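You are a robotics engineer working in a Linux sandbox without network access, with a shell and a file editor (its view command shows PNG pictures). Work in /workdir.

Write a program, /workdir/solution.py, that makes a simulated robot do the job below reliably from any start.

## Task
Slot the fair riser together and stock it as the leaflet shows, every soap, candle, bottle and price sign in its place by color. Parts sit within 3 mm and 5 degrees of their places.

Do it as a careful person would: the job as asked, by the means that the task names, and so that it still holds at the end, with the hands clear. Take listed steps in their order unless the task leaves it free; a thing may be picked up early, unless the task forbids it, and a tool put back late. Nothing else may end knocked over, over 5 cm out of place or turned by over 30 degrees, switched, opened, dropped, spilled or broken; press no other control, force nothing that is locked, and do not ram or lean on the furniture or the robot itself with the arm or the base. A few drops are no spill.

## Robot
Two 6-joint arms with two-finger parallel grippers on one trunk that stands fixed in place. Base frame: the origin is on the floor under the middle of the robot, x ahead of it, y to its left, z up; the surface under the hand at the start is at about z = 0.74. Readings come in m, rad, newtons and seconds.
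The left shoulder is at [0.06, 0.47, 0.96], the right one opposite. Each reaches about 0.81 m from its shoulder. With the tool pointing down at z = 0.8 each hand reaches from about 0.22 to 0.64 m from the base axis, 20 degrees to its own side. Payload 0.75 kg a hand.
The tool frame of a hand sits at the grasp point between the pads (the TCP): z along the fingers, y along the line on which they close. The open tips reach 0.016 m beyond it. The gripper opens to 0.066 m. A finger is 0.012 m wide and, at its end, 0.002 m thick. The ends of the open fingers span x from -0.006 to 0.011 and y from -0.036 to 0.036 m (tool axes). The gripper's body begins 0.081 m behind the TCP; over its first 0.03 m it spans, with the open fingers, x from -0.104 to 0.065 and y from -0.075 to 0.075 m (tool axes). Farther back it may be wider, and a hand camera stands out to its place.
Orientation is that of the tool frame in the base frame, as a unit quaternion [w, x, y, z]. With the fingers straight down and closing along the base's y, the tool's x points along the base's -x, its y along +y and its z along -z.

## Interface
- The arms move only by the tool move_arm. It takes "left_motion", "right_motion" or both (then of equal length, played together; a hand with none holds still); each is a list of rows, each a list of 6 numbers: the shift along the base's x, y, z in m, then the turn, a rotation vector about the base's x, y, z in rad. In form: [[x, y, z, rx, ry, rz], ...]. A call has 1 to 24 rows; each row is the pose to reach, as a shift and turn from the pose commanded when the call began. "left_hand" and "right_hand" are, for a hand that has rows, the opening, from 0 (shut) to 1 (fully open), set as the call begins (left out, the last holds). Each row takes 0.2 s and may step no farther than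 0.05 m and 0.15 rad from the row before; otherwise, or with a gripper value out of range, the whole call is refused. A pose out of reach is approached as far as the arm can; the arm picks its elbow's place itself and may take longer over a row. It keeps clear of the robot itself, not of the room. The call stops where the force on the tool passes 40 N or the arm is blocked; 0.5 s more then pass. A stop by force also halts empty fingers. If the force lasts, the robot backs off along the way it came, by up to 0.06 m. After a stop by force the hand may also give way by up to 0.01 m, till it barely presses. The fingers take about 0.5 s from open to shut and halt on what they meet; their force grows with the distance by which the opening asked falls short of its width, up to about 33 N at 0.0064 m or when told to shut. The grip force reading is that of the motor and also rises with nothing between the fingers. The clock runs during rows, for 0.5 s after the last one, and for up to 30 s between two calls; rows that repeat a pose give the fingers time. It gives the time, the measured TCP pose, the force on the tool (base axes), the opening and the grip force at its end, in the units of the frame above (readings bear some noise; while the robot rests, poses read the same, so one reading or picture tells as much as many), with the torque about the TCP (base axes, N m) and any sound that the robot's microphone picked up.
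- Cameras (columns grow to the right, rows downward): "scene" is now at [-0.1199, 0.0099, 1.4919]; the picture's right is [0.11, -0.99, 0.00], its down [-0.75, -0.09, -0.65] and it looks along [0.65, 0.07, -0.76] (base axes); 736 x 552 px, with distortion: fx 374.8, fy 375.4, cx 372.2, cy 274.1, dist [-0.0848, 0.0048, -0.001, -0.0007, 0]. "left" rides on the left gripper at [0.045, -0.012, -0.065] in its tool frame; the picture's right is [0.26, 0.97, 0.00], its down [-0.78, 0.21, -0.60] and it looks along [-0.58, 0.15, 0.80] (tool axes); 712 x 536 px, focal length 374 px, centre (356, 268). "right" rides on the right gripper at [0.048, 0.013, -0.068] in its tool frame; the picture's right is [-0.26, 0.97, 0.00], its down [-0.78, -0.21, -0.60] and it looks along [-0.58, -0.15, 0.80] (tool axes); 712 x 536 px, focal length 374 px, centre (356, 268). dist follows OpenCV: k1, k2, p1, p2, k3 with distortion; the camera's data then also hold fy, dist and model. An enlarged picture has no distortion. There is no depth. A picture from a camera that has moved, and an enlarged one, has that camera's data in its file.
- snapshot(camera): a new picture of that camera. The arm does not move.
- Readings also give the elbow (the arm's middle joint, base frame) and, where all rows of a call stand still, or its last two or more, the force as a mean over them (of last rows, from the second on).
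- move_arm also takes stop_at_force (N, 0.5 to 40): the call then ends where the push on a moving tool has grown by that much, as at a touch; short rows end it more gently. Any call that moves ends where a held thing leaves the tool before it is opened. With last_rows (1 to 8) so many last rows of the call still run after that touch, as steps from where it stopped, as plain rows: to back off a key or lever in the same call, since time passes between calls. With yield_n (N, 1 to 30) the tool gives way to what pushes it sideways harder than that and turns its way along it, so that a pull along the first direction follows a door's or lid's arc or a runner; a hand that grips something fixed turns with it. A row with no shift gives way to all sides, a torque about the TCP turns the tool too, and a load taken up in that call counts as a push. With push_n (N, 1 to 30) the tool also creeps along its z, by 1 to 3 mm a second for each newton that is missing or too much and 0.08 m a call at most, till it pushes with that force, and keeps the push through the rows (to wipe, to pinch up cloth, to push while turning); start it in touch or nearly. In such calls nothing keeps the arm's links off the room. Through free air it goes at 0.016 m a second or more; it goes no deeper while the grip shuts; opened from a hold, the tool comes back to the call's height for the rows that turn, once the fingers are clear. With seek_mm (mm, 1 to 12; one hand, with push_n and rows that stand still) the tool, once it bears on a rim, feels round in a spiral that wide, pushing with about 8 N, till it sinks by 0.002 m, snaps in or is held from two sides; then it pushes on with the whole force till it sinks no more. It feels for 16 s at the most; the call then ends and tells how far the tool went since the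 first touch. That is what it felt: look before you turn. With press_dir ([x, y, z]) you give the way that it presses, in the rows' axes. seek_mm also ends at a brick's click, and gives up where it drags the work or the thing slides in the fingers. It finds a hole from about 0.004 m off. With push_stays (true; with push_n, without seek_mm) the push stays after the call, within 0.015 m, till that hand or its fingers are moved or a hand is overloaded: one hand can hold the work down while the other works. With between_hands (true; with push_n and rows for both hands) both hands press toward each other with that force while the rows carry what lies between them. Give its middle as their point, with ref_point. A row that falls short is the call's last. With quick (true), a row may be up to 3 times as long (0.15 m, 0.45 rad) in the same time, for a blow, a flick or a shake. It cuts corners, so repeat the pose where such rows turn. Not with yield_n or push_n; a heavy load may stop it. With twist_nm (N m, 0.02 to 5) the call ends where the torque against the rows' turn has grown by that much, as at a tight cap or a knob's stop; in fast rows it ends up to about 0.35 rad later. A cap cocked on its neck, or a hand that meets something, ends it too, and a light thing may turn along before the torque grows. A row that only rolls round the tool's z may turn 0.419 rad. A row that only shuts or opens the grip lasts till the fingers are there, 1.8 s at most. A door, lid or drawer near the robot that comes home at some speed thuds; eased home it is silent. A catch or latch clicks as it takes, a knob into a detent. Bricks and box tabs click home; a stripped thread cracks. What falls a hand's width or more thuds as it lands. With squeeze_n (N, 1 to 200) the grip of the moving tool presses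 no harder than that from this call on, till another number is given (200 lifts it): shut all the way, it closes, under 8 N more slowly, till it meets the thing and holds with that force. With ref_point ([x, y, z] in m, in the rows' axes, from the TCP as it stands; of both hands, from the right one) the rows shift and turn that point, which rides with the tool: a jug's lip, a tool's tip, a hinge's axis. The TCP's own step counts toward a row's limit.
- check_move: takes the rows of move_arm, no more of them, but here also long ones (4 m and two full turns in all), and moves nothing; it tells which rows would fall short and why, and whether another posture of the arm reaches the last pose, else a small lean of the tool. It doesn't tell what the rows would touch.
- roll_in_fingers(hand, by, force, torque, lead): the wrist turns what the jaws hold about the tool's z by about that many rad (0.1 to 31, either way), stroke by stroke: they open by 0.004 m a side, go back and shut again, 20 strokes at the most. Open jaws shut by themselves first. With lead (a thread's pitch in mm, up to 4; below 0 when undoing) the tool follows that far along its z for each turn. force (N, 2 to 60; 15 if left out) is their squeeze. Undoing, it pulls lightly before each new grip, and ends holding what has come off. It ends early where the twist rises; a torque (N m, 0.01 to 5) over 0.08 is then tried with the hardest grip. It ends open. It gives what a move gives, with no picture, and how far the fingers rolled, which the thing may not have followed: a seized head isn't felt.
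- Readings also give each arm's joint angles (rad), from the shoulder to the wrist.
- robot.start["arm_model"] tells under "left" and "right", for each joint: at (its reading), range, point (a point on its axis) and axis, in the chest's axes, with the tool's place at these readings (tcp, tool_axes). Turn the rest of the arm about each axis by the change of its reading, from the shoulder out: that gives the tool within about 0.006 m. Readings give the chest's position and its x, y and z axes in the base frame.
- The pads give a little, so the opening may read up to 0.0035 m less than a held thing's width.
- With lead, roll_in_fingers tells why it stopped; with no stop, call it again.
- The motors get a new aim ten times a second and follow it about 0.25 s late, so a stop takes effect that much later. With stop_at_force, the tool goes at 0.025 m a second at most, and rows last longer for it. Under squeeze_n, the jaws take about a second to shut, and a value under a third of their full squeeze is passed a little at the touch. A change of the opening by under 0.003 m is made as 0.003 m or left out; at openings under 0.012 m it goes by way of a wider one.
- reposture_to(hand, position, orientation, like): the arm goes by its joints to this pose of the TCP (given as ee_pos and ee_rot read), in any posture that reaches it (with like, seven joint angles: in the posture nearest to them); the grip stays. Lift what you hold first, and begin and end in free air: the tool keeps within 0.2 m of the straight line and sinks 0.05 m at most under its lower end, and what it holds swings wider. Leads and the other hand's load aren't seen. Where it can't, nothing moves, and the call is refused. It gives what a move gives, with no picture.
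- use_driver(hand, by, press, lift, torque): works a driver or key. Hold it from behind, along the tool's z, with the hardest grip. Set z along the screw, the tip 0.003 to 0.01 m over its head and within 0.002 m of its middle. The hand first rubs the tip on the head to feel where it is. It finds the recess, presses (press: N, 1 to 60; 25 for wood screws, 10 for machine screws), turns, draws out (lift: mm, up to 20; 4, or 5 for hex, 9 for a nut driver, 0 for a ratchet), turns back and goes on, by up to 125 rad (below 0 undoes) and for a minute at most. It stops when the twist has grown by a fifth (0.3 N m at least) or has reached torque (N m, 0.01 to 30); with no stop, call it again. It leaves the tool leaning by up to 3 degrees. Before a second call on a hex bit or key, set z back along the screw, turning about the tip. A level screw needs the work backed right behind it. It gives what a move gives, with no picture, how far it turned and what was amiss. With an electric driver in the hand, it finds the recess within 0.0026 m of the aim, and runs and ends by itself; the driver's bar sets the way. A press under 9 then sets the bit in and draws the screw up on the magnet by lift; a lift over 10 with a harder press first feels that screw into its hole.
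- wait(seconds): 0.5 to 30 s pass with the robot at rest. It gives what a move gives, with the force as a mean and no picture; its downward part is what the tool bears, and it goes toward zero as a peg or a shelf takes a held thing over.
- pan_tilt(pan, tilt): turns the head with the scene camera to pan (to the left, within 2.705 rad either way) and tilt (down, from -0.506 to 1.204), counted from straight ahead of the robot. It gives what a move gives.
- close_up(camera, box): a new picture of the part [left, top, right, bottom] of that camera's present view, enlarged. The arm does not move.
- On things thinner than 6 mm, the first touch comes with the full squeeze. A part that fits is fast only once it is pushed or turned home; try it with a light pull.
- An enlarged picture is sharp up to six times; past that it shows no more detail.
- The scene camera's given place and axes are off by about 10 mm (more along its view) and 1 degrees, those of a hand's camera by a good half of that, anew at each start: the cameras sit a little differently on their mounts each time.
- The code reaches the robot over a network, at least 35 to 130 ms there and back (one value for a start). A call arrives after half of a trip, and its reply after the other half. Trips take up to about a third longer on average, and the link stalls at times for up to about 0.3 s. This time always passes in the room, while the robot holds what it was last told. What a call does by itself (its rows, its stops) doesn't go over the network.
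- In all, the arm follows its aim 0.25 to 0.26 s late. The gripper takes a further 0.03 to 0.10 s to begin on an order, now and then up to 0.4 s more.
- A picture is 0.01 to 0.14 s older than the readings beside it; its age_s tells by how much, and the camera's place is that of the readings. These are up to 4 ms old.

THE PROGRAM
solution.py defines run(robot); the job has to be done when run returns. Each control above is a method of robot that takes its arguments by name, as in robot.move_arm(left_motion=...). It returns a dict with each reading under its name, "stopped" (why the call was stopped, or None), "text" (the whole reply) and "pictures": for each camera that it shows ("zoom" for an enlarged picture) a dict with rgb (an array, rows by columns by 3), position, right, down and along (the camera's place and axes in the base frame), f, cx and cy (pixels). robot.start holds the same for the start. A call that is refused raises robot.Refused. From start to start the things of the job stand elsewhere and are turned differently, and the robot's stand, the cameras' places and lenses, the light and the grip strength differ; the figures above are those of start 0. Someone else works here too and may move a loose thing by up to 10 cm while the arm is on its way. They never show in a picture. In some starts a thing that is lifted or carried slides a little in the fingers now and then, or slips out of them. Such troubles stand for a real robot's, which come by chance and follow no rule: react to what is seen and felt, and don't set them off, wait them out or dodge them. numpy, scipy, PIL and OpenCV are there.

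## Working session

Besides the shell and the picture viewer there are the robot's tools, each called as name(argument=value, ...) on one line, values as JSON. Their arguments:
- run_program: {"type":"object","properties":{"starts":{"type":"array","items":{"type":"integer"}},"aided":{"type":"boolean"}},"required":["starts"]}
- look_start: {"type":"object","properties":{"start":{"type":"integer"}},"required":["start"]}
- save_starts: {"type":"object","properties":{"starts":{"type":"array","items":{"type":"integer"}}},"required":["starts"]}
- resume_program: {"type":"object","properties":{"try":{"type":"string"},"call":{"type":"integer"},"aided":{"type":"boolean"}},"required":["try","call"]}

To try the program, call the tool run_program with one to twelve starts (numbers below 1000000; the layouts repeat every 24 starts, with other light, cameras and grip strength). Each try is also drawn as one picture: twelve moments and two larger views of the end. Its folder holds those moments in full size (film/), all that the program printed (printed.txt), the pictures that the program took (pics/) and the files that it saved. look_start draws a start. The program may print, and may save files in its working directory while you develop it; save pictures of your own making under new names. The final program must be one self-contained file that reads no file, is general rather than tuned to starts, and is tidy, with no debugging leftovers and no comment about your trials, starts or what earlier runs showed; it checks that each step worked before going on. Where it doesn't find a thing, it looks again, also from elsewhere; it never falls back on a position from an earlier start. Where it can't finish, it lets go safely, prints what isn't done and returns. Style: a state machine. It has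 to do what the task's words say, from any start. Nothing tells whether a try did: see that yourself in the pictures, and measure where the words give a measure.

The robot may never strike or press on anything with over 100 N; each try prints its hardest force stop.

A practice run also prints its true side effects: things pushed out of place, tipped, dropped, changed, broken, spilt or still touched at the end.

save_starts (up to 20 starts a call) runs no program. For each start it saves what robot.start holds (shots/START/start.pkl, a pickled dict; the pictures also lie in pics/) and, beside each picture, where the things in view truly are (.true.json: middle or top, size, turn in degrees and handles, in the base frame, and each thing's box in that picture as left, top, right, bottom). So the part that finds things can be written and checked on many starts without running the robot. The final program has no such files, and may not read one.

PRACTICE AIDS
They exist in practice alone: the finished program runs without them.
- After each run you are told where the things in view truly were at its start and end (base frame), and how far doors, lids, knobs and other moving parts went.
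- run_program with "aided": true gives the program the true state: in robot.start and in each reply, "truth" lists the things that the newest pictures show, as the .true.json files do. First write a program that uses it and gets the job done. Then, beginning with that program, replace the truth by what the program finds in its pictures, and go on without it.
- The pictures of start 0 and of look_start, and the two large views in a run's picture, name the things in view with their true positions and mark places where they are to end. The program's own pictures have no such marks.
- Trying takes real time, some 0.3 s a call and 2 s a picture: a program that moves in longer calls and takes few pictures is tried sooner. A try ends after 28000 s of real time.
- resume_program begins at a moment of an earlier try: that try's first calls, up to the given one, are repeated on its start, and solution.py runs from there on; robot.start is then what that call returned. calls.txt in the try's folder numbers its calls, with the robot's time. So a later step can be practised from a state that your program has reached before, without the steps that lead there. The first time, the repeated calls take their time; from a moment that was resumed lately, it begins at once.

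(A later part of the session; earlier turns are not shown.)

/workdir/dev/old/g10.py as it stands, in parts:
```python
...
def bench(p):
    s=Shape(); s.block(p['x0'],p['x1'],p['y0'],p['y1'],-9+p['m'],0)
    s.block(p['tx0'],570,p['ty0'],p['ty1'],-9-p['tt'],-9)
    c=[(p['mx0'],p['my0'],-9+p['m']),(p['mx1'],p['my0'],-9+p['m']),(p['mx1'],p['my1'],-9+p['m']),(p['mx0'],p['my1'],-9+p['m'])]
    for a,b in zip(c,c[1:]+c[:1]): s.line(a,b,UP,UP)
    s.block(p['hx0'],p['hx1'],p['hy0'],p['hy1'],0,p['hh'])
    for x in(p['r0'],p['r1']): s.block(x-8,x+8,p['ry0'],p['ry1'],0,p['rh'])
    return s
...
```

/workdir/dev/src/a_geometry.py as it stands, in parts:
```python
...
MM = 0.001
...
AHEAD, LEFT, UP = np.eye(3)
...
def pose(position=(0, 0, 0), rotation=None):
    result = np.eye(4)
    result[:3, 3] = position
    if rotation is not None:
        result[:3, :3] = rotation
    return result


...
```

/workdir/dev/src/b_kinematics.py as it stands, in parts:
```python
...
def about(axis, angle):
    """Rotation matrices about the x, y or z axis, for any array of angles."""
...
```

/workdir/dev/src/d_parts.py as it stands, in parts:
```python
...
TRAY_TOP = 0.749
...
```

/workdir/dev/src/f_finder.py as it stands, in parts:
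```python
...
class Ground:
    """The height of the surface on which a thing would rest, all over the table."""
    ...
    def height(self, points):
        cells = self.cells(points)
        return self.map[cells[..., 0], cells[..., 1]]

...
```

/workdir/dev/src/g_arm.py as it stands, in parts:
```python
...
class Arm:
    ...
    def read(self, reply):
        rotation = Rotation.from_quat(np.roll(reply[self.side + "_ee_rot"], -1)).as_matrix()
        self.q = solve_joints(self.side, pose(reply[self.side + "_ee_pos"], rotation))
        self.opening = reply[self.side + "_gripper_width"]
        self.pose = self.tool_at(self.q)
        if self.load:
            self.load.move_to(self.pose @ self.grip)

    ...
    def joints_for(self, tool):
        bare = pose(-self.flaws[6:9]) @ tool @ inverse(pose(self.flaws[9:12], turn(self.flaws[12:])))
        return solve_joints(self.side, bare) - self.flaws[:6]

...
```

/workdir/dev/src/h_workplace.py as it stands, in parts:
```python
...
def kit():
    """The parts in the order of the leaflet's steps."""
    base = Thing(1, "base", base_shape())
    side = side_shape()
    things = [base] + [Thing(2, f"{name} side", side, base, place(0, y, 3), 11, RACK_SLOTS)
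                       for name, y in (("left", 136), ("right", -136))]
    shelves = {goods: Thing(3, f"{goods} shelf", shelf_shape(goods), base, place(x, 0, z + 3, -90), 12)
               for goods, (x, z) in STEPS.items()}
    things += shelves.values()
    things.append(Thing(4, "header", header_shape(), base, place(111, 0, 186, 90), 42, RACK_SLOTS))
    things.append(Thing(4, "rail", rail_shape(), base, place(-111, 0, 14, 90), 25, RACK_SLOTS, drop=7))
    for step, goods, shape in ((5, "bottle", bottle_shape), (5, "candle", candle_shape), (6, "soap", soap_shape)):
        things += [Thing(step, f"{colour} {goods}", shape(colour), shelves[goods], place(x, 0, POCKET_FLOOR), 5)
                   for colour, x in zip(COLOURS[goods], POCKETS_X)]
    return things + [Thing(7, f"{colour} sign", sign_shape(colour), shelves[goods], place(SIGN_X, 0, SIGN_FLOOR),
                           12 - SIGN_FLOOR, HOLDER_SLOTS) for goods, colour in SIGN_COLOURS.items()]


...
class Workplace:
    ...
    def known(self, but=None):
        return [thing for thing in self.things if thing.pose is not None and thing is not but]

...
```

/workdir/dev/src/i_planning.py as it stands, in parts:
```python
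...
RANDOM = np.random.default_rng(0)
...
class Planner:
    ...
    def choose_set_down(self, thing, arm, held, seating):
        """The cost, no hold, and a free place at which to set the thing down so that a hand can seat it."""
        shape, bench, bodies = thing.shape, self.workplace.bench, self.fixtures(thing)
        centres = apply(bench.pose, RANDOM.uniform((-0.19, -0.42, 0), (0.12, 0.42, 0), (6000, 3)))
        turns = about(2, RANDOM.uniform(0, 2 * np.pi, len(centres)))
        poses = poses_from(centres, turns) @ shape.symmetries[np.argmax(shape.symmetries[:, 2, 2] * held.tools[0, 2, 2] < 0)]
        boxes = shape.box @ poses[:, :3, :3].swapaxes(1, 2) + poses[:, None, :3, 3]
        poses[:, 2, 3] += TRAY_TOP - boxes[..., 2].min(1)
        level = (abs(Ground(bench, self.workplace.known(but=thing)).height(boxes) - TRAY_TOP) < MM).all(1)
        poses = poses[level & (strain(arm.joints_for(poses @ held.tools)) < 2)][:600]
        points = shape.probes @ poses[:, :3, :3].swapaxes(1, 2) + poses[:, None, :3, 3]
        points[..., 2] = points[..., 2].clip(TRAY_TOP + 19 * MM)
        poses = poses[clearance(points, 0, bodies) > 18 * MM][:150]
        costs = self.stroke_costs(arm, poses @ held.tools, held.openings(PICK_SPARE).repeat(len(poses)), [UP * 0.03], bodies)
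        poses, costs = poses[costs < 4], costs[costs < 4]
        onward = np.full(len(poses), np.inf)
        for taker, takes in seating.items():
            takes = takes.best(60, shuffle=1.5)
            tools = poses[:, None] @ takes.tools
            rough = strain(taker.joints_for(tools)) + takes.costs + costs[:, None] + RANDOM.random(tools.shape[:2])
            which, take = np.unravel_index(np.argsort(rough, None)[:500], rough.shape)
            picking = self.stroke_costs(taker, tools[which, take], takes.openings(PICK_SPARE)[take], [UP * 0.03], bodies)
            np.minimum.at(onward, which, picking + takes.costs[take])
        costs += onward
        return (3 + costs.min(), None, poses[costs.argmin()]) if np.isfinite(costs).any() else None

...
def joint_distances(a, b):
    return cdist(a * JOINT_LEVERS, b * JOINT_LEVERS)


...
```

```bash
        """Sorts out what the hands hold, takes them clear, and starts the step afresh."""
        for arm in self.rig.arms:
            if arm.has_lost_load():
                arm.load.lose()
                arm.hold(None)
        holder = next((arm for arm in self.rig.arms if arm.load), None)
        for arm in self.rig.arms:
            cramped = arm.gaps(arm.q[None], arm.opening, self.workplace.obstacles(arm, but=arm.load), arm.load)[0] < 8 * MM
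            if arm is not holder:
                if cramped or arm.load or arm.opening < 2 * MM:
                    self.let_go(arm)
                if holder:
                    self.park(arm)
        if not holder:
            return self.review if self.workplace.base.seated else self.survey
        self.arm, self.misses = holder, 0
        if holder.gaps(holder.q[None], holder.opening, self.workplace.obstacles(holder, but=holder.load), holder.load)[0] < 8 * MM:
            self.lift(holder, self.thing.depth + 15 * MM)
        if holder.adrift:
            holder.jump(holder.q)
        count = self.setbacks[self.thing]
        return self.put_away if count % 3 == 0 or count >= MOST_SETBACKS else self.route

    def put_away(self):
        """Puts the held thing on the table, to take it afresh or to leave it."""
        tool = self.planner.choose_drop(self.arm)
        if tool is None:
            raise Setback(f"no room to put the {self.thing.name} down")
        self.lower(tool)
        return self.review

    def report(self):
        print("Not done:", ", ".join(thing.name for thing in self.workplace.things if not thing.seated))


def run(robot):
    job = Job(robot)
    job.run(job.survey)
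E
python - <<'E'
s=open('/workdir/dev/harness.py').read()
s=s.replace("def _(g, self, path, pace=0.8, rest=1, free=True):\n    b = self.bias.copy(); q0 = self.q; g(self, path, pace, rest, free)","def _(g, self, path, pace=0.9, rest=1, free=0.5):\n    b = self.bias.copy(); q0 = self.q; g(self, path, pace, rest, free)")
s=s.replace(", 'lean', self.lean.round(1), 'bias', (self.bias * 1e3).round(0))",")")
s=s.replace("""def _(g, self, view, things):
    things = list(things); g(self, view, things)
    if things: say('  seek', ' '.join('%s %.2f%s' % (''.join(w[:2] for w in t.name.split()), t.mark, ' LY' * int(t.pose is not None and abs(t.pose[2, 2]) < .85)) for t in things)); keep""",
"""def _(g, self, view, things, **k):
    things = list(things); old = {t: (t.pose, t.mark) for t in things}
    if CFG.get('fits'): dumpviews((self, [view], things, k), [view], self, 'k%04d.pkl' % Dev.n)
    g(self, view, things, **k)
    txt = ' '.join('%s %.2f%s%s' % (''.join(w[:2] for w in t.name.split()), t.mark, ' LY' * int(t.pose is not None and abs(t.pose[2, 2]) < .85), ' GONE' if t.pose is None else '' if old[t][0] is None or (d := apart(t.shape, t.pose, old[t][0])[0]) < .004 else ' MOVED %.0f' % (d * 1e3)) for t in things if t.pose is not old[t][0] or t.pose is None)
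    if txt: say('  seek', txt)
    if things: keep""")
s=s.replace("""    if CFG.get('fits'):
        rgbs = [v.rgb for v in views]
        for v in views: v.rgb = cv2.imencode('.jpg', v.rgb, [1, 97, cv2.IMWRITE_JPEG_SAMPLING_FACTOR, cv2.IMWRITE_JPEG_SAMPLING_FACTOR_444])[1]; v.__dict__.pop('smooth', 0); v.__dict__.pop('usable', 0)
        dump((self, views, loose, a, k), self, 'f%04d.pkl' % Dev.n)
        for v, r in zip(views, rgbs): v.rgb = r
""","""    if CFG.get('fits'): dumpviews((self, views, loose, a, k), views, self, 'f%04d.pkl' % Dev.n)
""")
s=s.replace("def wrap(cls, name):","""def dumpviews(obj, views, w, path):
    rgbs = [v.rgb for v in views]
    for v in views: v.rgb = cv2.imencode('.jpg', v.rgb, [1, 97, cv2.IMWRITE_JPEG_SAMPLING_FACTOR, cv2.IMWRITE_JPEG_SAMPLING_FACTOR_444])[1]; v.__dict__.pop('smooth', 0); v.__dict__.pop('usable', 0)
    dump(obj, w, path)
    for v, r in zip(views, rgbs): v.rgb = r
def wrap(cls, name):""")
s=s.replace("if t and t.support and any(a.load is t for a in self.rig.arms) and np","if t and t.support and self.is_ready_for(t) and np")
s=s.replace("@wrap(Workplace, 'observe')","""@wrap(Arm, 'settle')
def _(g, self, tool, learning):
    g(self, tool, learning); say('   settle %.2f' % (misfit(self.load, tool @ self.grip) * 1e3))
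@wrap(Arm, 'nudge')
def _(g, self, shift):
    p = self.load.pose if self.load else self.pose; g(self, shift); say('   nudge %.1f' % (shift[2] * 1e3), mm(difference(p, self.load.pose if self.load else self.pose)), 'F', Dev.reply[self.side + '_contact_force'])
@wrap(Workplace, 'read_lettering')
def _(g, self, views, thing):
    v = [lettering_vote(view, thing, self.known(but=thing)) for view in views]; r = g(self, views, thing)
    if any(v): say('   letters', thing.name, np.array(v), 'FLIP' * r)
    return r
@wrap(Workplace, 'observe')""")
s=s.replace("    if name == 'plan' and self.thing.name in CFG.get('stop', ()) or name in CFG.get('stop', ()): return None\n","    if name == 'plan' and self.thing.name in CFG.get('stop', ()) or name in CFG.get('stop', ()) or Dev.t > CFG.get('until', 1e9) or sum(self.setbacks.values()) > CFG.get('most', 99): return None\n")
s=s.replace("finally: pickle.dump(Dev.log, open('moves.pkl', 'wb')); say('END cpu %.0f' % time.process_time())","finally: pickle.dump(Dev.log, open('moves.pkl', 'wb')); say('END cpu %.0f' % time.process_time()); _print('seated', sum(t.seated for t in Dev.job.workplace.things) if Dev.job else 0)")
open('/workdir/dev/harness.py','w').write(s)
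E
cat > dry.py <<'E'
# the state machine on true layouts, without robot or pictures
from dv import *
from p4 import layout
import dv
G=dv.__dict__
rng=np.random.default_rng(1); LOG=[]; T=[0]
def sync(a):
    a.pose=a.tool_at(a.q)
    if a.load: a.load.move_to(a.pose@a.grip)
def follow(self,path,pace=0.9,rest=1,learning=0):
    q=self.q
    for g in path: T[0]+=0.2*self.rows_needed(q,g,pace); q=g
    T[0]+=0.7+0.2*rest; self.q=q+rng.normal(0,0.002,6); sync(self)
def nudge(self,s): self.q=self.joints_for(shifted(self.pose,s)); sync(self); T[0]+=1.3
def opening(self,o): self.opening=min(o,FULL_OPENING) if o>0 else JOB[0].hold.widths[0]-0.0004; T[0]+=1.3
def jump(self,q): self.q=q; self.adrift=False; sync(self)
Arm.follow,Arm.nudge,Arm.set_opening,Arm.jump=follow,nudge,opening,jump
Rig.view=lambda *a,**k: 1
def observe(self,views,loose=(),*a,**k):
    for arm in self.rig.arms:
        if arm.load in loose: arm.load.pose=twist(np.r_[rng.normal(0,0.0003,3),rng.normal(0,0.003,3)],arm.pose[:3,3])@arm.load.pose; arm.hold(arm.load)
    return 1
Workplace.observe=observe; Workplace.panorama=lambda s:1; Workplace.seek=lambda *a,**k:None; Workplace.read_lettering=lambda *a:False
JOB=[None]
fp=Planner.find_path
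def find_path(self,arm,goal):
    t0=time.time(); p=fp(self,arm,goal); q=np.vstack([np.linspace(a,b,20) for a,b in zip([arm.q,*p],p)])
    g=arm.gaps(q,arm.opening,self.workplace.obstacles(arm,but=arm.load),arm.load); ends=min(g[0],g[-1])
    if time.time()-t0>3 or g.min()<min(ends-0.003,0.008): LOG.append('{path %.0fs gap %.0f/%.0f}'%(time.time()-t0,g.min()*1e3,ends*1e3))
    return p
Planner.find_path=find_path
def enter(self,state):
    n=state.__name__
    if n=='plan' and (not LOG or self.thing is not LAST[0]): LOG.append('\n  '*V+'| '+''.join(x[:2] for x in self.thing.name.split())); LAST[0]=self.thing
    r=state()
    if n=='grasp': LOG.append(self.arm.side[0].upper())
    if n in('set_down','put_away','locate','recover','report'): LOG.append(n)
    if n=='bring': LOG.append('%.0f'%self.planner.seat_costs(self.arm,self.thing,Holds([inverse(self.arm.grip)],[self.arm.width],[0])).min())
    return r if sum(self.setbacks.values())<6 else None
Job.enter=enter; LAST=[None]; V=0
G['print']=lambda *a: LOG.append('<<'+' '.join(a)+'>>')
if sys.argv[0].endswith('dry.py'):
  for st in [int(a) for a in sys.argv[1:]] or range(24):
    job=JOB[0]=layout(st); LOG.clear(); T[0]=0; t0=time.time(); job.workplace.base.seated=True
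    for t in job.workplace.things:
        t.mark=1
        if t.pose is None: t.pose=job.workplace.seat_of(t); t.pose[2,3]=3; t.seated=True
    job.run(job.review); sys.stdout.write('%d sim %.0f cpu %.0f '%(st,T[0],time.time()-t0)+' '.join(LOG)+'\n'); sys.stdout.flush()
E
sed -i "s/^if __name__=='__main__' or sys.argv\[0\].endswith('p4.py'):/if sys.argv[0].endswith('p4.py'):/" p4.py
(timeout 550 python dry.py 0 1 2 > d1.txt 2>&1 &) ; timeout 550 python dry.py 3 4 5; sleep 5; cat d1.txt
```

```text
3 sim 982 cpu 16 | lesi L 2 | risi R L 4 | sosh L 0 | cash L 0 | bosh L 1 | he R L 1 | ra L 2 | blbo R set_down L 0 | whbo R set_down L 0 | orbo R set_down L 0 | yeca R set_down L 0 | reca R set_down L 0 | teca R set_down L 0 | piso L 0 | grso L 1 | puso L 1 | blsi R L 1 | yesi L R 3 | pisi R 2
4 sim 937 cpu 14 | lesi R L 1 | risi R 1 | sosh L 0 | cash L 1 | bosh L R L 2 | he R L 1 | ra R 4 | blbo R set_down L 0 | whbo R set_down L 0 | orbo R 1 | yeca R set_down L 0 | reca R 2 | teca R 1 | piso L 0 | grso L 1 | puso L 1 | blsi R 1 | yesi R 1 | pisi R 0
5 sim 900 cpu 14 | lesi R L 1 | risi R 1 | sosh L 0 | cash L 0 | bosh L 0 | he R L 0 | ra L 2 | blbo R set_down L 0 | whbo R set_down L 0 | orbo R 1 | yeca R set_down L 0 | reca R 3 | teca R 1 | piso L 1 | grso L 1 | puso L 1 | blsi R L 1 | yesi R 1 | pisi R 0
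0 sim 895 cpu 13 | lesi R L 1 | risi R 1 | sosh L 0 | cash L 1 | bosh L set_down L 2 | he R L 1 | ra R 4 | blbo R set_down L 0 | whbo R set_down L 0 | orbo R 1 | yeca R set_down L 0 | reca R 2 | teca R 1 | piso L 0 | grso L 1 | puso L 1 | blsi R 1 | yesi R 1 | pisi R 0
1 sim 1052 cpu 16 | lesi R L 0 | risi R 2 | sosh L 0 | cash L 0 | bosh L R L R L 3 | he R L 1 | ra R 4 | blbo R set_down L 0 | whbo R set_down L 0 | orbo R set_down L 0 | yeca R set_down L 0 | reca R set_down L 0 | teca R set_down L 1 | piso L 0 | grso L 1 | puso L 1 | blsi R L 1 | yesi R 4 | pisi R 2
2 sim 992 cpu 15 | lesi R L 1 | risi R inf | sosh L 0 | cash L 0 | bosh L 1 | he R L 1 | ra L 2 | blbo R set_down L 0 | whbo R set_down L 0 | orbo R set_down L 0 | yeca R set_down L 0 | reca R set_down L 0 | teca R set_down L 0 | piso L 0 | grso L 1 | puso L 1 | blsi R L 1 | yesi L R 3 | pisi R 2
```

```bash
cd /workdir; ls -t v | head -40; ls runs/004_start0 runs/004_start0/pics runs/005_start0/pics | head -70
```

```text
a.png
b.png
all1.png
all0.png
runs/004_start0:
base.png
calls.txt
film
film.png
leaf.png
leafa.png
leafb.png
leafc.png
leafd.png
pics
printed.txt
rack.png
shelves.png
solution.py

runs/004_start0/pics:
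000_left.json
000_left.png
000_right.json
000_right.png
000_scene.json
000_scene.png
002_scene.json
002_scene.png
003_zoom.json
003_zoom.png
004_zoom.json
004_zoom.png
005_zoom.json
005_zoom.png
006_zoom.json
006_zoom.png
007_zoom.json
007_zoom.png
008_zoom.json
008_zoom.png
009_zoom.json
009_zoom.png
010_zoom.json
010_zoom.png

runs/005_start0/pics:
000_left.json
000_left.png
000_right.json
000_right.png
000_scene.json
000_scene.png
002_left.json
002_left.png
003_zoom.json
003_zoom.png
004_zoom.json
004_zoom.png
005_zoom.json
005_zoom.png
006_zoom.json
006_zoom.png
007_zoom.json
007_zoom.png
008_zoom.json
008_zoom.png
009_zoom.json
009_zoom.png
010_zoom.json
010_zoom.png
013_right.json
013_right.png
014_zoom.json
```

View /workdir/runs/004_start0/leaf.png

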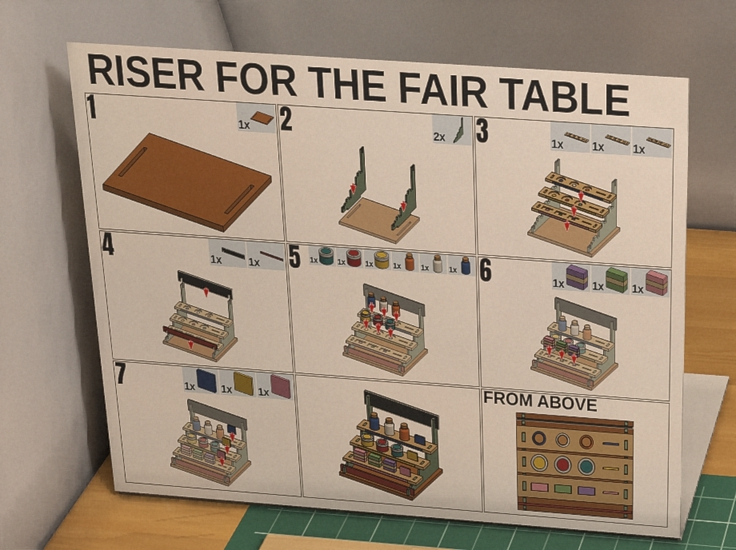

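```bash
cd /workdir/dev; sed -i 's/    things += shelves.values()/    things += reversed(shelves.values())/' src/h_workplace.py
cat > dryall.sh <<'E'
(timeout 570 python dry.py $(seq 0 2 23) > d1.txt 2>&1 &) ; timeout 570 python dry.py $(seq 1 2 23) > d2.txt 2>&1; while pgrep -f "python dry.py" >/dev/null; do sleep 1; done; cat d1.txt d2.txt | sort -n | sed 's/set_down/s/g; s/ | / /g; s/ sim / /; s/ cpu [0-9]*//'
E
bash dryall.sh
```

```text
0 408 lesi R L 1 risi R 1 bosh L 2 cash <<plan: no way to pick up the candle shelf>> recover locate <<plan: no way to pick up the candle shelf>> recover sosh L 0 locate cash <<plan: no way to pick up the candle shelf>> recover locate <<plan: no way to pick up the candle shelf>> recover locate <<plan: no way to pick up the candle shelf>> recover locate <<plan: no way to pick up the candle shelf>> recover
1 476 lesi R L 0 risi R 2 bosh L R L 4 cash <<plan: no way to pick up the candle shelf>> recover locate <<plan: no way to pick up the candle shelf>> recover sosh L 0 locate cash <<plan: no way to pick up the candle shelf>> recover locate <<plan: no way to pick up the candle shelf>> recover locate <<plan: no way to pick up the candle shelf>> recover locate <<plan: no way to pick up the candle shelf>> recover
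2 444 lesi R L 1 risi R 4 bosh L 1 cash <<plan: no way to pick up the candle shelf>> recover locate <<plan: no way to pick up the candle shelf>> recover sosh L 0 locate cash <<plan: no way to pick up the candle shelf>> recover locate <<plan: no way to pick up the candle shelf>> recover locate <<plan: no way to pick up the candle shelf>> recover locate <<plan: no way to pick up the candle shelf>> recover
3 440 lesi L 2 risi R L 4 bosh L 0 cash <<plan: no way to pick up the candle shelf>> recover locate <<plan: no way to pick up the candle shelf>> recover sosh L 0 locate cash <<plan: no way to pick up the candle shelf>> recover locate <<plan: no way to pick up the candle shelf>> recover locate <<plan: no way to pick up the candle shelf>> recover locate <<plan: no way to pick up the candle shelf>> recover
4 432 lesi R L 1 risi R 1 bosh L 2 cash <<plan: no way to pick up the candle shelf>> recover locate <<plan: no way to pick up the candle shelf>> recover sosh L 0 locate cash <<plan: no way to pick up the candle shelf>> recover locate <<plan: no way to pick up the candle shelf>> recover locate <<plan: no way to pick up the candle shelf>> recover locate <<plan: no way to pick up the candle shelf>> recover
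5 420 lesi R L 0 risi R 1 bosh L 1 cash <<plan: no way to pick up the candle shelf>> recover locate <<plan: no way to pick up the candle shelf>> recover sosh L 0 locate cash <<plan: no way to pick up the candle shelf>> recover locate <<plan: no way to pick up the candle shelf>> recover locate <<plan: no way to pick up the candle shelf>> recover locate <<plan: no way to pick up the candle shelf>> recover
6 462 lesi R L 1 risi R 0 bosh L 1 cash <<plan: no way to pick up the candle shelf>> recover locate <<plan: no way to pick up the candle shelf>> recover sosh L 0 locate cash <<plan: no way to pick up the candle shelf>> recover locate <<plan: no way to pick up the candle shelf>> recover locate <<plan: no way to pick up the candle shelf>> recover locate <<plan: no way to pick up the candle shelf>> recover
7 456 lesi L 2 risi R L 4 bosh L 0 cash <<plan: no way to pick up the candle shelf>> recover locate <<plan: no way to pick up the candle shelf>> recover sosh L 0 locate cash <<plan: no way to pick up the candle shelf>> recover locate <<plan: no way to pick up the candle shelf>> recover locate <<plan: no way to pick up the candle shelf>> recover locate <<plan: no way to pick up the candle shelf>> recover
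8 416 lesi R L 0 risi R 0 bosh L 0 cash <<plan: no way to pick up the candle shelf>> recover locate <<plan: no way to pick up the candle shelf>> recover sosh L 0 locate cash <<plan: no way to pick up the candle shelf>> recover locate <<plan: no way to pick up the candle shelf>> recover locate <<plan: no way to pick up the candle shelf>> recover locate <<plan: no way to pick up the candle shelf>> recover
9 427 lesi L 1 risi L 0 bosh L 1 cash <<plan: no way to pick up the candle shelf>> recover locate <<plan: no way to pick up the candle shelf>> recover sosh L 0 locate cash <<plan: no way to pick up the candle shelf>> recover locate <<plan: no way to pick up the candle shelf>> recover locate <<plan: no way to pick up the candle shelf>> recover locate <<plan: no way to pick up the candle shelf>> recover
10 426 lesi R L 0 risi R 1 bosh L 1 cash <<plan: no way to pick up the candle shelf>> recover locate <<plan: no way to pick up the candle shelf>> recover sosh L 0 locate cash <<plan: no way to pick up the candle shelf>> recover locate <<plan: no way to pick up the candle shelf>> recover locate <<plan: no way to pick up the candle shelf>> recover locate <<plan: no way to pick up the candle shelf>> recover
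11 404 lesi L 1 risi R 2 bosh L 1 cash <<plan: no way to pick up the candle shelf>> recover locate <<plan: no way to pick up the candle shelf>> recover sosh L 0 locate cash <<plan: no way to pick up the candle shelf>> recover locate <<plan: no way to pick up the candle shelf>> recover locate <<plan: no way to pick up the candle shelf>> recover locate <<plan: no way to pick up the candle shelf>> recover
12 434 lesi L 2 risi R L 0 bosh L 1 cash <<plan: no way to pick up the candle shelf>> recover locate <<plan: no way to pick up the candle shelf>> recover sosh L 0 locate cash <<plan: no way to pick up the candle shelf>> recover locate <<plan: no way to pick up the candle shelf>> recover locate <<plan: no way to pick up the candle shelf>> recover locate <<plan: no way to pick up the candle shelf>> recover
13 427 lesi L 2 risi R L 0 bosh L 1 cash <<plan: no way to pick up the candle shelf>> recover locate <<plan: no way to pick up the candle shelf>> recover sosh L 0 locate cash <<plan: no way to pick up the candle shelf>> recover locate <<plan: no way to pick up the candle shelf>> recover locate <<plan: no way to pick up the candle shelf>> recover locate <<plan: no way to pick up the candle shelf>> recover
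14 431 lesi R L 0 risi R 1 bosh L 1 cash <<plan: no way to pick up the candle shelf>> recover locate <<plan: no way to pick up the candle shelf>> recover sosh L 0 locate cash <<plan: no way to pick up the candle shelf>> recover locate <<plan: no way to pick up the candle shelf>> recover locate <<plan: no way to pick up the candle shelf>> recover locate <<plan: no way to pick up the candle shelf>> recover
15 437 lesi R L 0 risi R 1 bosh L 1 cash <<plan: no way to pick up the candle shelf>> recover locate <<plan: no way to pick up the candle shelf>> recover sosh L 0 locate cash <<plan: no way to pick up the candle shelf>> recover locate <<plan: no way to pick up the candle shelf>> recover locate <<plan: no way to pick up the candle shelf>> recover locate <<plan: no way to pick up the candle shelf>> recover
16 452 lesi R L 1 risi R 1 bosh L 1 cash <<plan: no way to pick up the candle shelf>> recover locate <<plan: no way to pick up the candle shelf>> recover sosh L 0 locate cash <<plan: no way to pick up the candle shelf>> recover locate <<plan: no way to pick up the candle shelf>> recover locate <<plan: no way to pick up the candle shelf>> recover locate <<plan: no way to pick up the candle shelf>> recover
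17 409 lesi R L 0 risi R 0 bosh L 1 cash <<plan: no way to pick up the candle shelf>> recover locate <<plan: no way to pick up the candle shelf>> recover sosh L 0 locate cash <<plan: no way to pick up the candle shelf>> recover locate <<plan: no way to pick up the candle shelf>> recover locate <<plan: no way to pick up the candle shelf>> recover locate <<plan: no way to pick up the candle shelf>> recover
18 439 lesi R L 0 risi R 1 bosh L 1 cash <<plan: no way to pick up the candle shelf>> recover locate <<plan: no way to pick up the candle shelf>> recover sosh L 0 locate cash <<plan: no way to pick up the candle shelf>> recover locate <<plan: no way to pick up the candle shelf>> recover locate <<plan: no way to pick up the candle shelf>> recover locate <<plan: no way to pick up the candle shelf>> recover
19 427 lesi R L 0 risi R 1 bosh L 1 cash <<plan: no way to pick up the candle shelf>> recover locate <<plan: no way to pick up the candle shelf>> recover sosh L 0 locate cash <<plan: no way to pick up the candle shelf>> recover locate <<plan: no way to pick up the candle shelf>> recover locate <<plan: no way to pick up the candle shelf>> recover locate <<plan: no way to pick up the candle shelf>> recover
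20 410 lesi L 2 risi R L 4 bosh L 0 cash <<plan: no way to pick up the candle shelf>> recover locate <<plan: no way to pick up the candle shelf>> recover sosh L 0 locate cash <<plan: no way to pick up the candle shelf>> recover locate <<plan: no way to pick up the candle shelf>> recover locate <<plan: no way to pick up the candle shelf>> recover locate <<plan: no way to pick up the candle shelf>> recover
21 416 lesi R L 0 risi R 0 bosh L 0 cash <<plan: no way to pick up the candle shelf>> recover locate <<plan: no way to pick up the candle shelf>> recover sosh L 0 locate cash <<plan: no way to pick up the candle shelf>> recover locate <<plan: no way to pick up the candle shelf>> recover locate <<plan: no way to pick up the candle shelf>> recover locate <<plan: no way to pick up the candle shelf>> recover
22 431 lesi R L 0 risi R 1 bosh L 1 cash <<plan: no way to pick up the candle shelf>> recover locate <<plan: no way to pick up the candle shelf>> recover sosh L 0 locate cash <<plan: no way to pick up the candle shelf>> recover locate <<plan: no way to pick up the candle shelf>> recover locate <<plan: no way to pick up the candle shelf>> recover locate <<plan: no way to pick up the candle shelf>> recover
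23 435 lesi R L 0 risi R 1 bosh L 1 cash <<plan: no way to pick up the candle shelf>> recover locate <<plan: no way to pick up the candle shelf>> recover sosh L 0 locate cash <<plan: no way to pick up the candle shelf>> recover locate <<plan: no way to pick up the candle shelf>> recover locate <<plan: no way to pick up the candle shelf>> recover locate <<plan: no way to pick up the candle shelf>> recover
```

```bash
cd /workdir/dev; sed -i 's/    things += reversed(shelves.values())/    things += shelves.values()/' src/h_workplace.py
cat > ed.py <<'E'
def sub(f,a,b,cnt=1):
    f=f if '/' in f or f in('harness.py','dry.py','dv.py') else 'src/'+f
    s=open(f).read(); assert s.count(a)>=1,(f,a); open(f,'w').write(s.replace(a,b) if cnt==0 else s.replace(a,b,cnt))
def span(f,a,b,new):
    f=f if '/' in f or f in('harness.py','dry.py','dv.py') else 'src/'+f
    s=open(f).read(); i=s.index(a); j=s.index(b,i) if b else len(s); open(f,'w').write(s[:i]+new+s[j:])
E
python - <<'E'
from ed import *
sub('i_planning.py',"        turns = about(2, RANDOM.uniform(0, 2 * np.pi, len(centres)))\n",
"""        square = RANDOM.integers(0, 4, len(centres)) * np.pi / 2
        turns = bench.pose[:3, :3] @ about(2, square + RANDOM.uniform(-1, 1, len(centres)) ** 3 * np.pi / 4)
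""")
sub('i_planning.py',"""        level = (abs(Ground(bench, self.workplace.known(but=thing)).height(boxes) - TRAY_TOP) < MM).all(1)
""","""        bearing = boxes + 0.25 * (boxes.mean(1, keepdims=True) - boxes)
        level = (abs(Ground(bench, self.workplace.known(but=thing)).height(bearing) - TRAY_TOP) < MM).all(1)
""")
sub('i_planning.py',"""[UP * 0.03], bodies)
        poses, costs = poses[costs < 4], costs[costs < 4]""","""[UP * 0.03], bodies)
        costs += 0.3 * shape.radius / 0.03 * joint_distances(arm.joints_for(poses @ held.tools), arm.joints_for(thing.pose @ held.tools))[:, 0]
        poses, costs = poses[costs < 5], costs[costs < 5]""")
sub('dry.py',"return r if sum(self.setbacks.values())<6 else None","return r if sum(self.setbacks.values())<2 else None")
E
bash dryall.sh
```

```text
0 898 lesi R L 1 risi R 1 sosh L 0 cash L 1 bosh L s L 2 he R L 1 ra R 4 blbo R s L 0 whbo R s L 0 orbo R 1 yeca R s L 0 reca R 2 teca R 1 piso L 0 grso L 1 puso L 1 blsi R 1 yesi R 1 pisi R 0
1 1033 lesi R L 0 risi R 2 sosh L 0 cash L 0 bosh L R L 4 he R L 1 ra R 3 blbo R s L 0 whbo R s L 0 orbo R s L 0 yeca R s L 0 reca R s L 0 teca R s L 1 piso L 0 grso L 1 puso L 1 blsi R L 1 yesi R 4 pisi R 2
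2 1112 lesi R L 1 risi R L R L R 3 sosh L 0 cash L 0 bosh L 1 he R L 1 ra L 2 blbo R s L 0 whbo R s L 0 orbo R s L 0 yeca R s L 0 reca R s L 0 teca R s L 0 piso L 0 grso L 1 puso L 1 blsi L R L 0 yesi R 6 pisi R 2
3 1008 lesi L 2 risi R L 4 sosh L 0 cash L 0 bosh L 1 he R L 1 ra L 2 blbo R s L 0 whbo R s L 0 orbo R s L 0 yeca R s L 0 reca R s L 0 teca R s L 0 piso L 0 grso L 1 puso L 1 blsi R L 1 yesi L R 3 pisi R 2
4 944 lesi R L 1 risi R 1 sosh L 0 cash L 1 bosh L R L 1 he R L 1 ra R 4 blbo R s L 0 whbo R s L 0 orbo R 1 yeca R s L 0 reca R 2 teca R 1 piso L 0 grso L 1 puso L 1 blsi R 1 yesi R 1 pisi R 0
5 865 lesi R L 0 risi R 1 sosh L 0 cash L 0 bosh L 0 he R L 0 ra L 2 blbo R s L 0 whbo R s L 0 orbo R 1 yeca R s L 0 reca R 3 teca R 1 piso L 0 grso L 1 puso L 1 blsi R L 1 yesi R 1 pisi R 0
6 908 lesi R L 0 risi R 0 sosh L 0 cash L 0 bosh L 1 he R L 1 ra R 2 blbo R s L 0 whbo R 1 orbo R 0 yeca R 2 reca R 1 teca R 0 piso L 0 grso L 1 puso R 0 blsi R 1 yesi R 0 pisi R 0
7 988 lesi L 2 risi R L 4 sosh L 0 cash L 0 bosh L 0 he R L 1 ra L 2 blbo R s L 0 whbo R s L 0 orbo R s L 0 yeca R s L 0 reca R s L 0 teca R s L 0 piso L 0 grso L 0 puso L 1 blsi R L 1 yesi L R 3 pisi R 2
8 839 lesi R L 0 risi R 0 sosh L 0 cash L 0 bosh L 0 he R L 0 ra R 2 blbo R s L 0 whbo R s L 0 orbo R 0 yeca R s L 0 reca R 1 teca R 1 piso L 0 grso L 1 puso L 1 blsi R 1 yesi R 0 pisi R 0
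9 871 lesi L 1 risi L 0 sosh L 0 cash L 0 bosh L 0 he R L 1 ra L 2 blbo R s L 0 whbo L 0 orbo R s L 0 yeca R s L 0 reca R s L 0 teca R s L 0 piso L 1 grso L 1 puso L 1 blsi R L 1 yesi L 0 pisi L 0
10 880 lesi R L 0 risi R 1 sosh L 0 cash L 0 bosh L 0 he R L 1 ra L 2 blbo R s L 0 whbo R s L 0 orbo R 1 yeca R s L 0 reca R 3 teca R 1 piso L 1 grso L 1 puso L 1 blsi R L 1 yesi R 1 pisi R 0
11 914 lesi L 2 risi R 2 sosh L 0 cash L 0 bosh L 0 he R L 0 ra L 2 blbo R s L 0 whbo L 0 orbo R 4 yeca R s L 0 reca R s L 0 teca R 3 piso L 0 grso L 1 puso L 1 blsi R L 1 yesi R 1 pisi R 0
12 98 lesi L 2 risi <<plan: no way to pick up the right side>> recover locate R <<route: no way to pass the right side on>> recover
13 1031 lesi L 2 risi R L 0 sosh L 0 cash L 0 bosh L R L 0 he R L 1 ra L 2 blbo R s L 0 whbo R s L 0 orbo R s L 0 yeca R s L 0 reca R s L 0 teca R s L 0 piso L 0 grso L 1 puso L 1 blsi L R L 0 yesi L R 3 pisi R 2
14 913 lesi R L 0 risi R 1 sosh L 0 cash L 0 bosh L 1 he R L 0 ra L 1 blbo R s L 0 whbo R s L 0 orbo R 2 yeca R s L 0 reca R s L 0 teca R 1 piso L 0 grso L 0 puso L 1 blsi L R 2 yesi R 1 pisi R 0
15 917 lesi R L 1 risi R 1 sosh L 0 cash L 0 bosh L 1 he R L 1 ra R 3 blbo R s L 0 whbo R s L 0 orbo R 4 yeca R s L 0 reca R s L 0 teca R 2 piso L 0 grso L 1 puso L 1 blsi R L R 5 yesi R 2 pisi R 1
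16 878 lesi R L 0 risi R 1 sosh L 0 cash L 0 bosh L s L 1 he R L 0 ra L 2 blbo R s L 0 whbo R s L 0 orbo R 2 yeca R s L 0 reca R s L 0 teca R 2 piso L 1 grso L 1 puso L 1 blsi R L 1 yesi R 1 pisi R 0
17 184 lesi R L 1 risi R 0 sosh L 0 cash <<plan: no way to pick up the candle shelf>> recover locate <<plan: no way to pick up the candle shelf>> recover
18 918 lesi R L 1 risi R 1 sosh L 0 cash L 0 bosh L 1 he R L 0 ra L 2 blbo R s L 0 whbo R s L 0 orbo R 1 yeca R s L 0 reca R 3 teca R 1 piso L 0 grso L 0 puso L 1 blsi L R 1 yesi R 1 pisi R 0
19 911 lesi R L 0 risi R 1 sosh L 0 cash L 0 bosh L 0 he R L 0 ra L 2 blbo R s L 0 whbo R s L 0 orbo R 1 yeca R s L 0 reca R 3 teca R 1 piso L 0 grso L 1 puso L 1 blsi R L 1 yesi R 1 pisi R 0
20 966 lesi L 2 risi R L 5 sosh L 0 cash L 0 bosh L 0 he R L 1 ra L 2 blbo R s L 0 whbo R s L 0 orbo R s L 0 yeca R s L 0 reca R s L 0 teca R s L 0 piso L 1 grso L 1 puso L 1 blsi R L 1 yesi L R 3 pisi R 2
21 864 lesi R L 0 risi R 0 sosh L 0 cash L 0 bosh L 0 he R L 0 ra R 3 blbo R s L 0 whbo R s L 0 orbo R 0 yeca R s L 0 reca R 1 teca R 1 piso L 0 grso L 1 puso L 1 blsi R 1 yesi R 0 pisi R 0
22 925 lesi R L 0 risi R 1 sosh L 0 cash L 0 bosh L 0 he R L 0 ra L 2 blbo R s L 0 whbo R s L 0 orbo R 1 yeca R s L 0 reca R 3 teca R 1 piso L 0 grso L 1 puso L 1 blsi L R 2 yesi R 1 pisi R 0
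23 915 lesi R L 0 risi R 1 sosh L 0 cash L 0 bosh L 0 he R L 0 ra L 2 blbo R s L 0 whbo R s L 0 orbo R 1 yeca R s L 0 reca R 3 teca R 1 piso L 0 grso L 1 puso L 1 blsi R L 1 yesi R 1 pisi R 0
```

```bash
cd /workdir/dev; ls; wc -l src/*.py; cat build.py; cat harness.py
```

```text
__pycache__
build.py
d1.txt
d2.txt
dry.py
dryall.sh
dv.py
e10.py
e8.py
e9.py
ed.py
harness.py
mont.py
old
old_measure.py
p1.py
p2.py
p3.py
p4.py
src
t1.py
t2.py
t3.py
t4.py
vis0.py
x1.py
x2.py
xl.py
    88 src/a_geometry.py
    76 src/b_kinematics.py
   244 src/c_shapes.py
   223 src/d_parts.py
   225 src/e_vision.py
   208 src/f_finder.py
   235 src/g_arm.py
   201 src/h_workplace.py
   320 src/i_planning.py
   368 src/j_job.py
  2188 total
import sys,glob
src=''.join(open(f).read() for f in sorted(glob.glob('/workdir/dev/src/*.py')))
if sys.argv[1:]==['final']: out=src
else:
    cfg=eval('dict(%s)'%' '.join(sys.argv[1:]))
    if 'resume' in cfg and not cfg['resume'].endswith('.pkl'):
        r,n=cfg['resume'].split(':'); cfg['resume']=sorted(glob.glob('/workdir/runs/%s/s%04d_%s.pkl'%(r,int(n),cfg.pop('at','*'))),key=__import__('os').path.getmtime)[0]
    out='import os; os.environ["OPENBLAS_NUM_THREADS"]="1"; __name__="sol"; CFG=%r\n'%cfg+src+open('/workdir/dev/harness.py').read(); print(cfg)
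open('/workdir/solution.py','w').write(out)


# ================= development harness (not part of the final program)
import pickle, sys, time, types, os, io
np.set_printoptions(precision=2, suppress=True, linewidth=220)
class Dev: t = 0; n = 0; cpu = 0; log = []; pic = 0; job = None; reply = None
def say(*a):
    with open('log.txt', 'a') as f: _print('[%4d %5.0f]' % (Dev.n, Dev.t), *a, file=f)
_print = __builtins__['print'] if isinstance(__builtins__, dict) else __builtins__.print
def print(*a, **k):
    if Dev.job: say('PRINT', *a); _print(Dev.n, *a, **k)
    else: _print(*a, **k)
def mm(d): return '(' + ' '.join('%.1f' % (v * 1e3) for v in d[:3]) + ' |' + ' '.join('%.1f' % (v / DEG) for v in d[3:]) + ')'
def draw(v, things, bodies):
    im = v.rgb.copy()
    for t in things:
        for u in v.project(apply(t.pose, t.shape.edges[visible_edges(v, t, bodies, 5), 0]))[0]: cv2.circle(im, (int(round(u[0])), int(round(u[1]))), 0, (255, 0, 255), -1)
    return im
def keep(name, ims):
    h = max(i.shape[0] for i in ims); cv2.imwrite('o%04d_%s.jpg' % (Dev.n, name), np.hstack([np.pad(i, ((0, h - i.shape[0]), (0, 0), (0, 0))) for i in ims])[..., ::-1], [1, 92])
def shapes(w): return dict({t.name: t.shape for t in w.things}, bench=w.bench.shape, room=w.room.shape, deck=DECK_SHAPE, **{'h' + k: v for k, v in HANDS.items()}, **{'f%d' % k: v for k, v in FINGERS.items()}, fa=FOREARM_SHAPE, ua=UPPER_ARM_SHAPE)
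def dump(obj, w, path):
    ids = {id(s): k for k, s in shapes(w).items()}; ids[id(w.rig.robot)] = 'robot'; ids[id(w.rig.lenses)] = 'lenses'
    with open(path, 'wb') as f:
        p = pickle.Pickler(f); p.persistent_id = lambda o: ids.get(id(o)); p.dump(obj)
def undump(path, robot=None):
    table = dict(shapes(Workplace(None)), robot=robot, lenses=pickle.load(open(os.path.dirname(path) + '/lenses.pkl', 'rb')))
    u = pickle.Unpickler(open(path, 'rb')); u.persistent_load = table.get; return u.load()
def dumpviews(obj, views, w, path):
    rgbs = [v.rgb for v in views]
    for v in views: v.rgb = cv2.imencode('.jpg', v.rgb, [1, 97, cv2.IMWRITE_JPEG_SAMPLING_FACTOR, cv2.IMWRITE_JPEG_SAMPLING_FACTOR_444])[1]; v.__dict__.pop('smooth', 0); v.__dict__.pop('usable', 0)
    dump(obj, w, path)
    for v, r in zip(views, rgbs): v.rgb = r
def wrap(cls, name):
    def deco(f):
        g = getattr(cls, name); h = lambda self, *a, **k: f(g, self, *a, **k); h.__name__ = name; setattr(cls, name, h)
    return deco
@wrap(Rig, 'call')
def _(g, self, name, **k):
    r = g(self, name, **k); Dev.n += 1; Dev.t = r.get('time', Dev.t)
    if 'time' in r: Dev.reply = r
    extra = [l for l in r['text'].split('\n') if ':' not in l or not l.startswith(('left_', 'right_', 'chest', 'time', 'head', 'left joints allow', 'right joints allow'))]
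    if name in ('move_arm', 'reposture_to') and extra: say('TEXT', extra)
    return r
@wrap(Arm, 'follow')
def _(g, self, path, pace=0.9, rest=1, free=0.5):
    b = self.bias.copy(); q0 = self.q; g(self, path, pace, rest, free)
    Dev.log.append((self.side, q0, path[-1], self.aim, self.q, self.lean.copy(), b, free, rest, self.load and self.load.name))
    if CFG.get('moves'): say('   move', self.side[0], len(path), mm(difference(self.tool_at(path[-1]), self.pose)), 'F', Dev.reply[self.side + '_contact_force'], 'w %.1f' % (self.opening * 1e3))
@wrap(Arm, 'settle')
def _(g, self, tool, learning):
    g(self, tool, learning); say('   settle %.2f' % (misfit(self.load, tool @ self.grip) * 1e3))
@wrap(Arm, 'nudge')
def _(g, self, shift):
    p = self.load.pose if self.load else self.pose; g(self, shift); say('   nudge %.1f' % (shift[2] * 1e3), mm(difference(p, self.load.pose if self.load else self.pose)), 'F', Dev.reply[self.side + '_contact_force'])
@wrap(Workplace, 'read_lettering')
def _(g, self, views, thing):
    v = [lettering_vote(view, thing, self.known(but=thing)) for view in views]; r = g(self, views, thing)
    if any(v): say('   letters', thing.name, np.array(v), 'FLIP' * r)
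    return r
@wrap(Workplace, 'observe')
def _(g, self, views, loose=(), *a, **k):
    loose = list(loose); old = {m: m.pose for m in loose + self.rig.arms + [self.base]}; t0 = time.process_time()
    if CFG.get('fits'): dumpviews((self, views, loose, a, k), views, self, 'f%04d.pkl' % Dev.n)
    fit = g(self, views, loose, *a, **k)
    if fit:
        say('  observe %.1fs' % (time.process_time() - t0), ' '.join('%s:%.2f/%.0f' % ('S' if not v.arm else v.arm.side[0], *fit.score(None, v)) + (' key %.2f/%.0f' % fit.score(loose[0], v) if loose else '') for v in views),
            ' '.join((getattr(m, 'name', None) or m.side) + mm(difference(p, m.pose)) for m, p in old.items() if p is not None and abs(m.pose - p).max() > 2e-4))
        t = loose[0] if loose else None
        if t and t.support and self.is_ready_for(t) and np.linalg.norm(self.seat_of(t)[:3, 3] - t.pose[:3, 3]) < .1:
            say('     to seat', mm(difference(self.seat_of(t), t.pose)), 'misfit %.2f' % (misfit(t, self.seat_of(t)) * 1e3), 'spread', fit.spread(t, t.support, t.pose[:3, 3]) * 1e3)
    else: say('  observe FAILED')
    keep('obs', [draw(v, self.known() + [self.bench], self.known() + [self.bench]) for v in views]); return fit
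@wrap(Workplace, 'seek')
def _(g, self, view, things, **k):
    things = list(things); old = {t: (t.pose, t.mark) for t in things}
    if CFG.get('fits'): dumpviews((self, [view], things, k), [view], self, 'k%04d.pkl' % Dev.n)
    g(self, view, things, **k)
    txt = ' '.join('%s %.2f%s%s' % (''.join(w[:2] for w in t.name.split()), t.mark, ' LY' * int(t.pose is not None and abs(t.pose[2, 2]) < .85), ' GONE' if t.pose is None else '' if old[t][0] is None or (d := apart(t.shape, t.pose, old[t][0])[0]) < .004 else ' MOVED %.0f' % (d * 1e3)) for t in things if t.pose is not old[t][0] or t.pose is None)
    if txt: say('  seek', txt)
    if things: keep('seek', [draw(view, self.known() + [self.bench], self.known() + [self.bench])])
def holdtxt(t, h): return 'at %s z %s y %s' % ((apply(h.tools[0], PINCH_POINT) * 1e3).round(0), h.tools[0][:3, 2], h.tools[0][:3, 1])
@wrap(Planner, 'choose_pick')
def _(g, self, thing, *a):
    t0 = time.process_time(); r = g(self, thing, *a); say('  pick', r[1].side, 'cost %.1f' % r[0], holdtxt(thing, r[2]), '%.1fs' % (time.process_time() - t0)); return r
@wrap(Job, 'enter')
def _(g, self, state):
    name = state.__name__; Dev.job = self
    dump((self, name, Dev.n, Dev.t), self.workplace, 's%04d_%s.pkl' % (Dev.n, name))
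    if name == 'plan' and self.thing.name in CFG.get('stop', ()) or name in CFG.get('stop', ()) or Dev.t > CFG.get('until', 1e9) or sum(self.setbacks.values()) > CFG.get('most', 99): return None
    say(name.upper(), self.thing.name if self.thing else '', self.arm.side if self.arm else '', holdtxt(self.thing, self.hold) if name == 'approach' else '', 'cpu %.0f' % time.process_time())
    return g(self, state)
def run(robot):
    try:
        if CFG.get('resume'):
            job, name, Dev.n, Dev.t = undump(CFG['resume'], robot); name = CFG.get('state', name)
        else: job, name = Job(robot), 'survey'
        pickle.dump({k: dict(p, rgb=np.zeros(p['rgb'].shape[:2] + (0,))) for k, p in job.rig.lenses.items()}, open('lenses.pkl', 'wb'))
        if CFG.get('code'): globals().update(job=job, name=name); exec(open(CFG['code']).read(), globals()); name = globals()['name']
        if name: job.run(getattr(job, name))
    finally: pickle.dump(Dev.log, open('moves.pkl', 'wb')); say('END cpu %.0f' % time.process_time()); _print('seated', sum(t.seated for t in Dev.job.workplace.things) if Dev.job else 0)
sys.modules['sol'] = types.ModuleType('sol'); sys.modules['sol'].__dict__.update(globals())
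```

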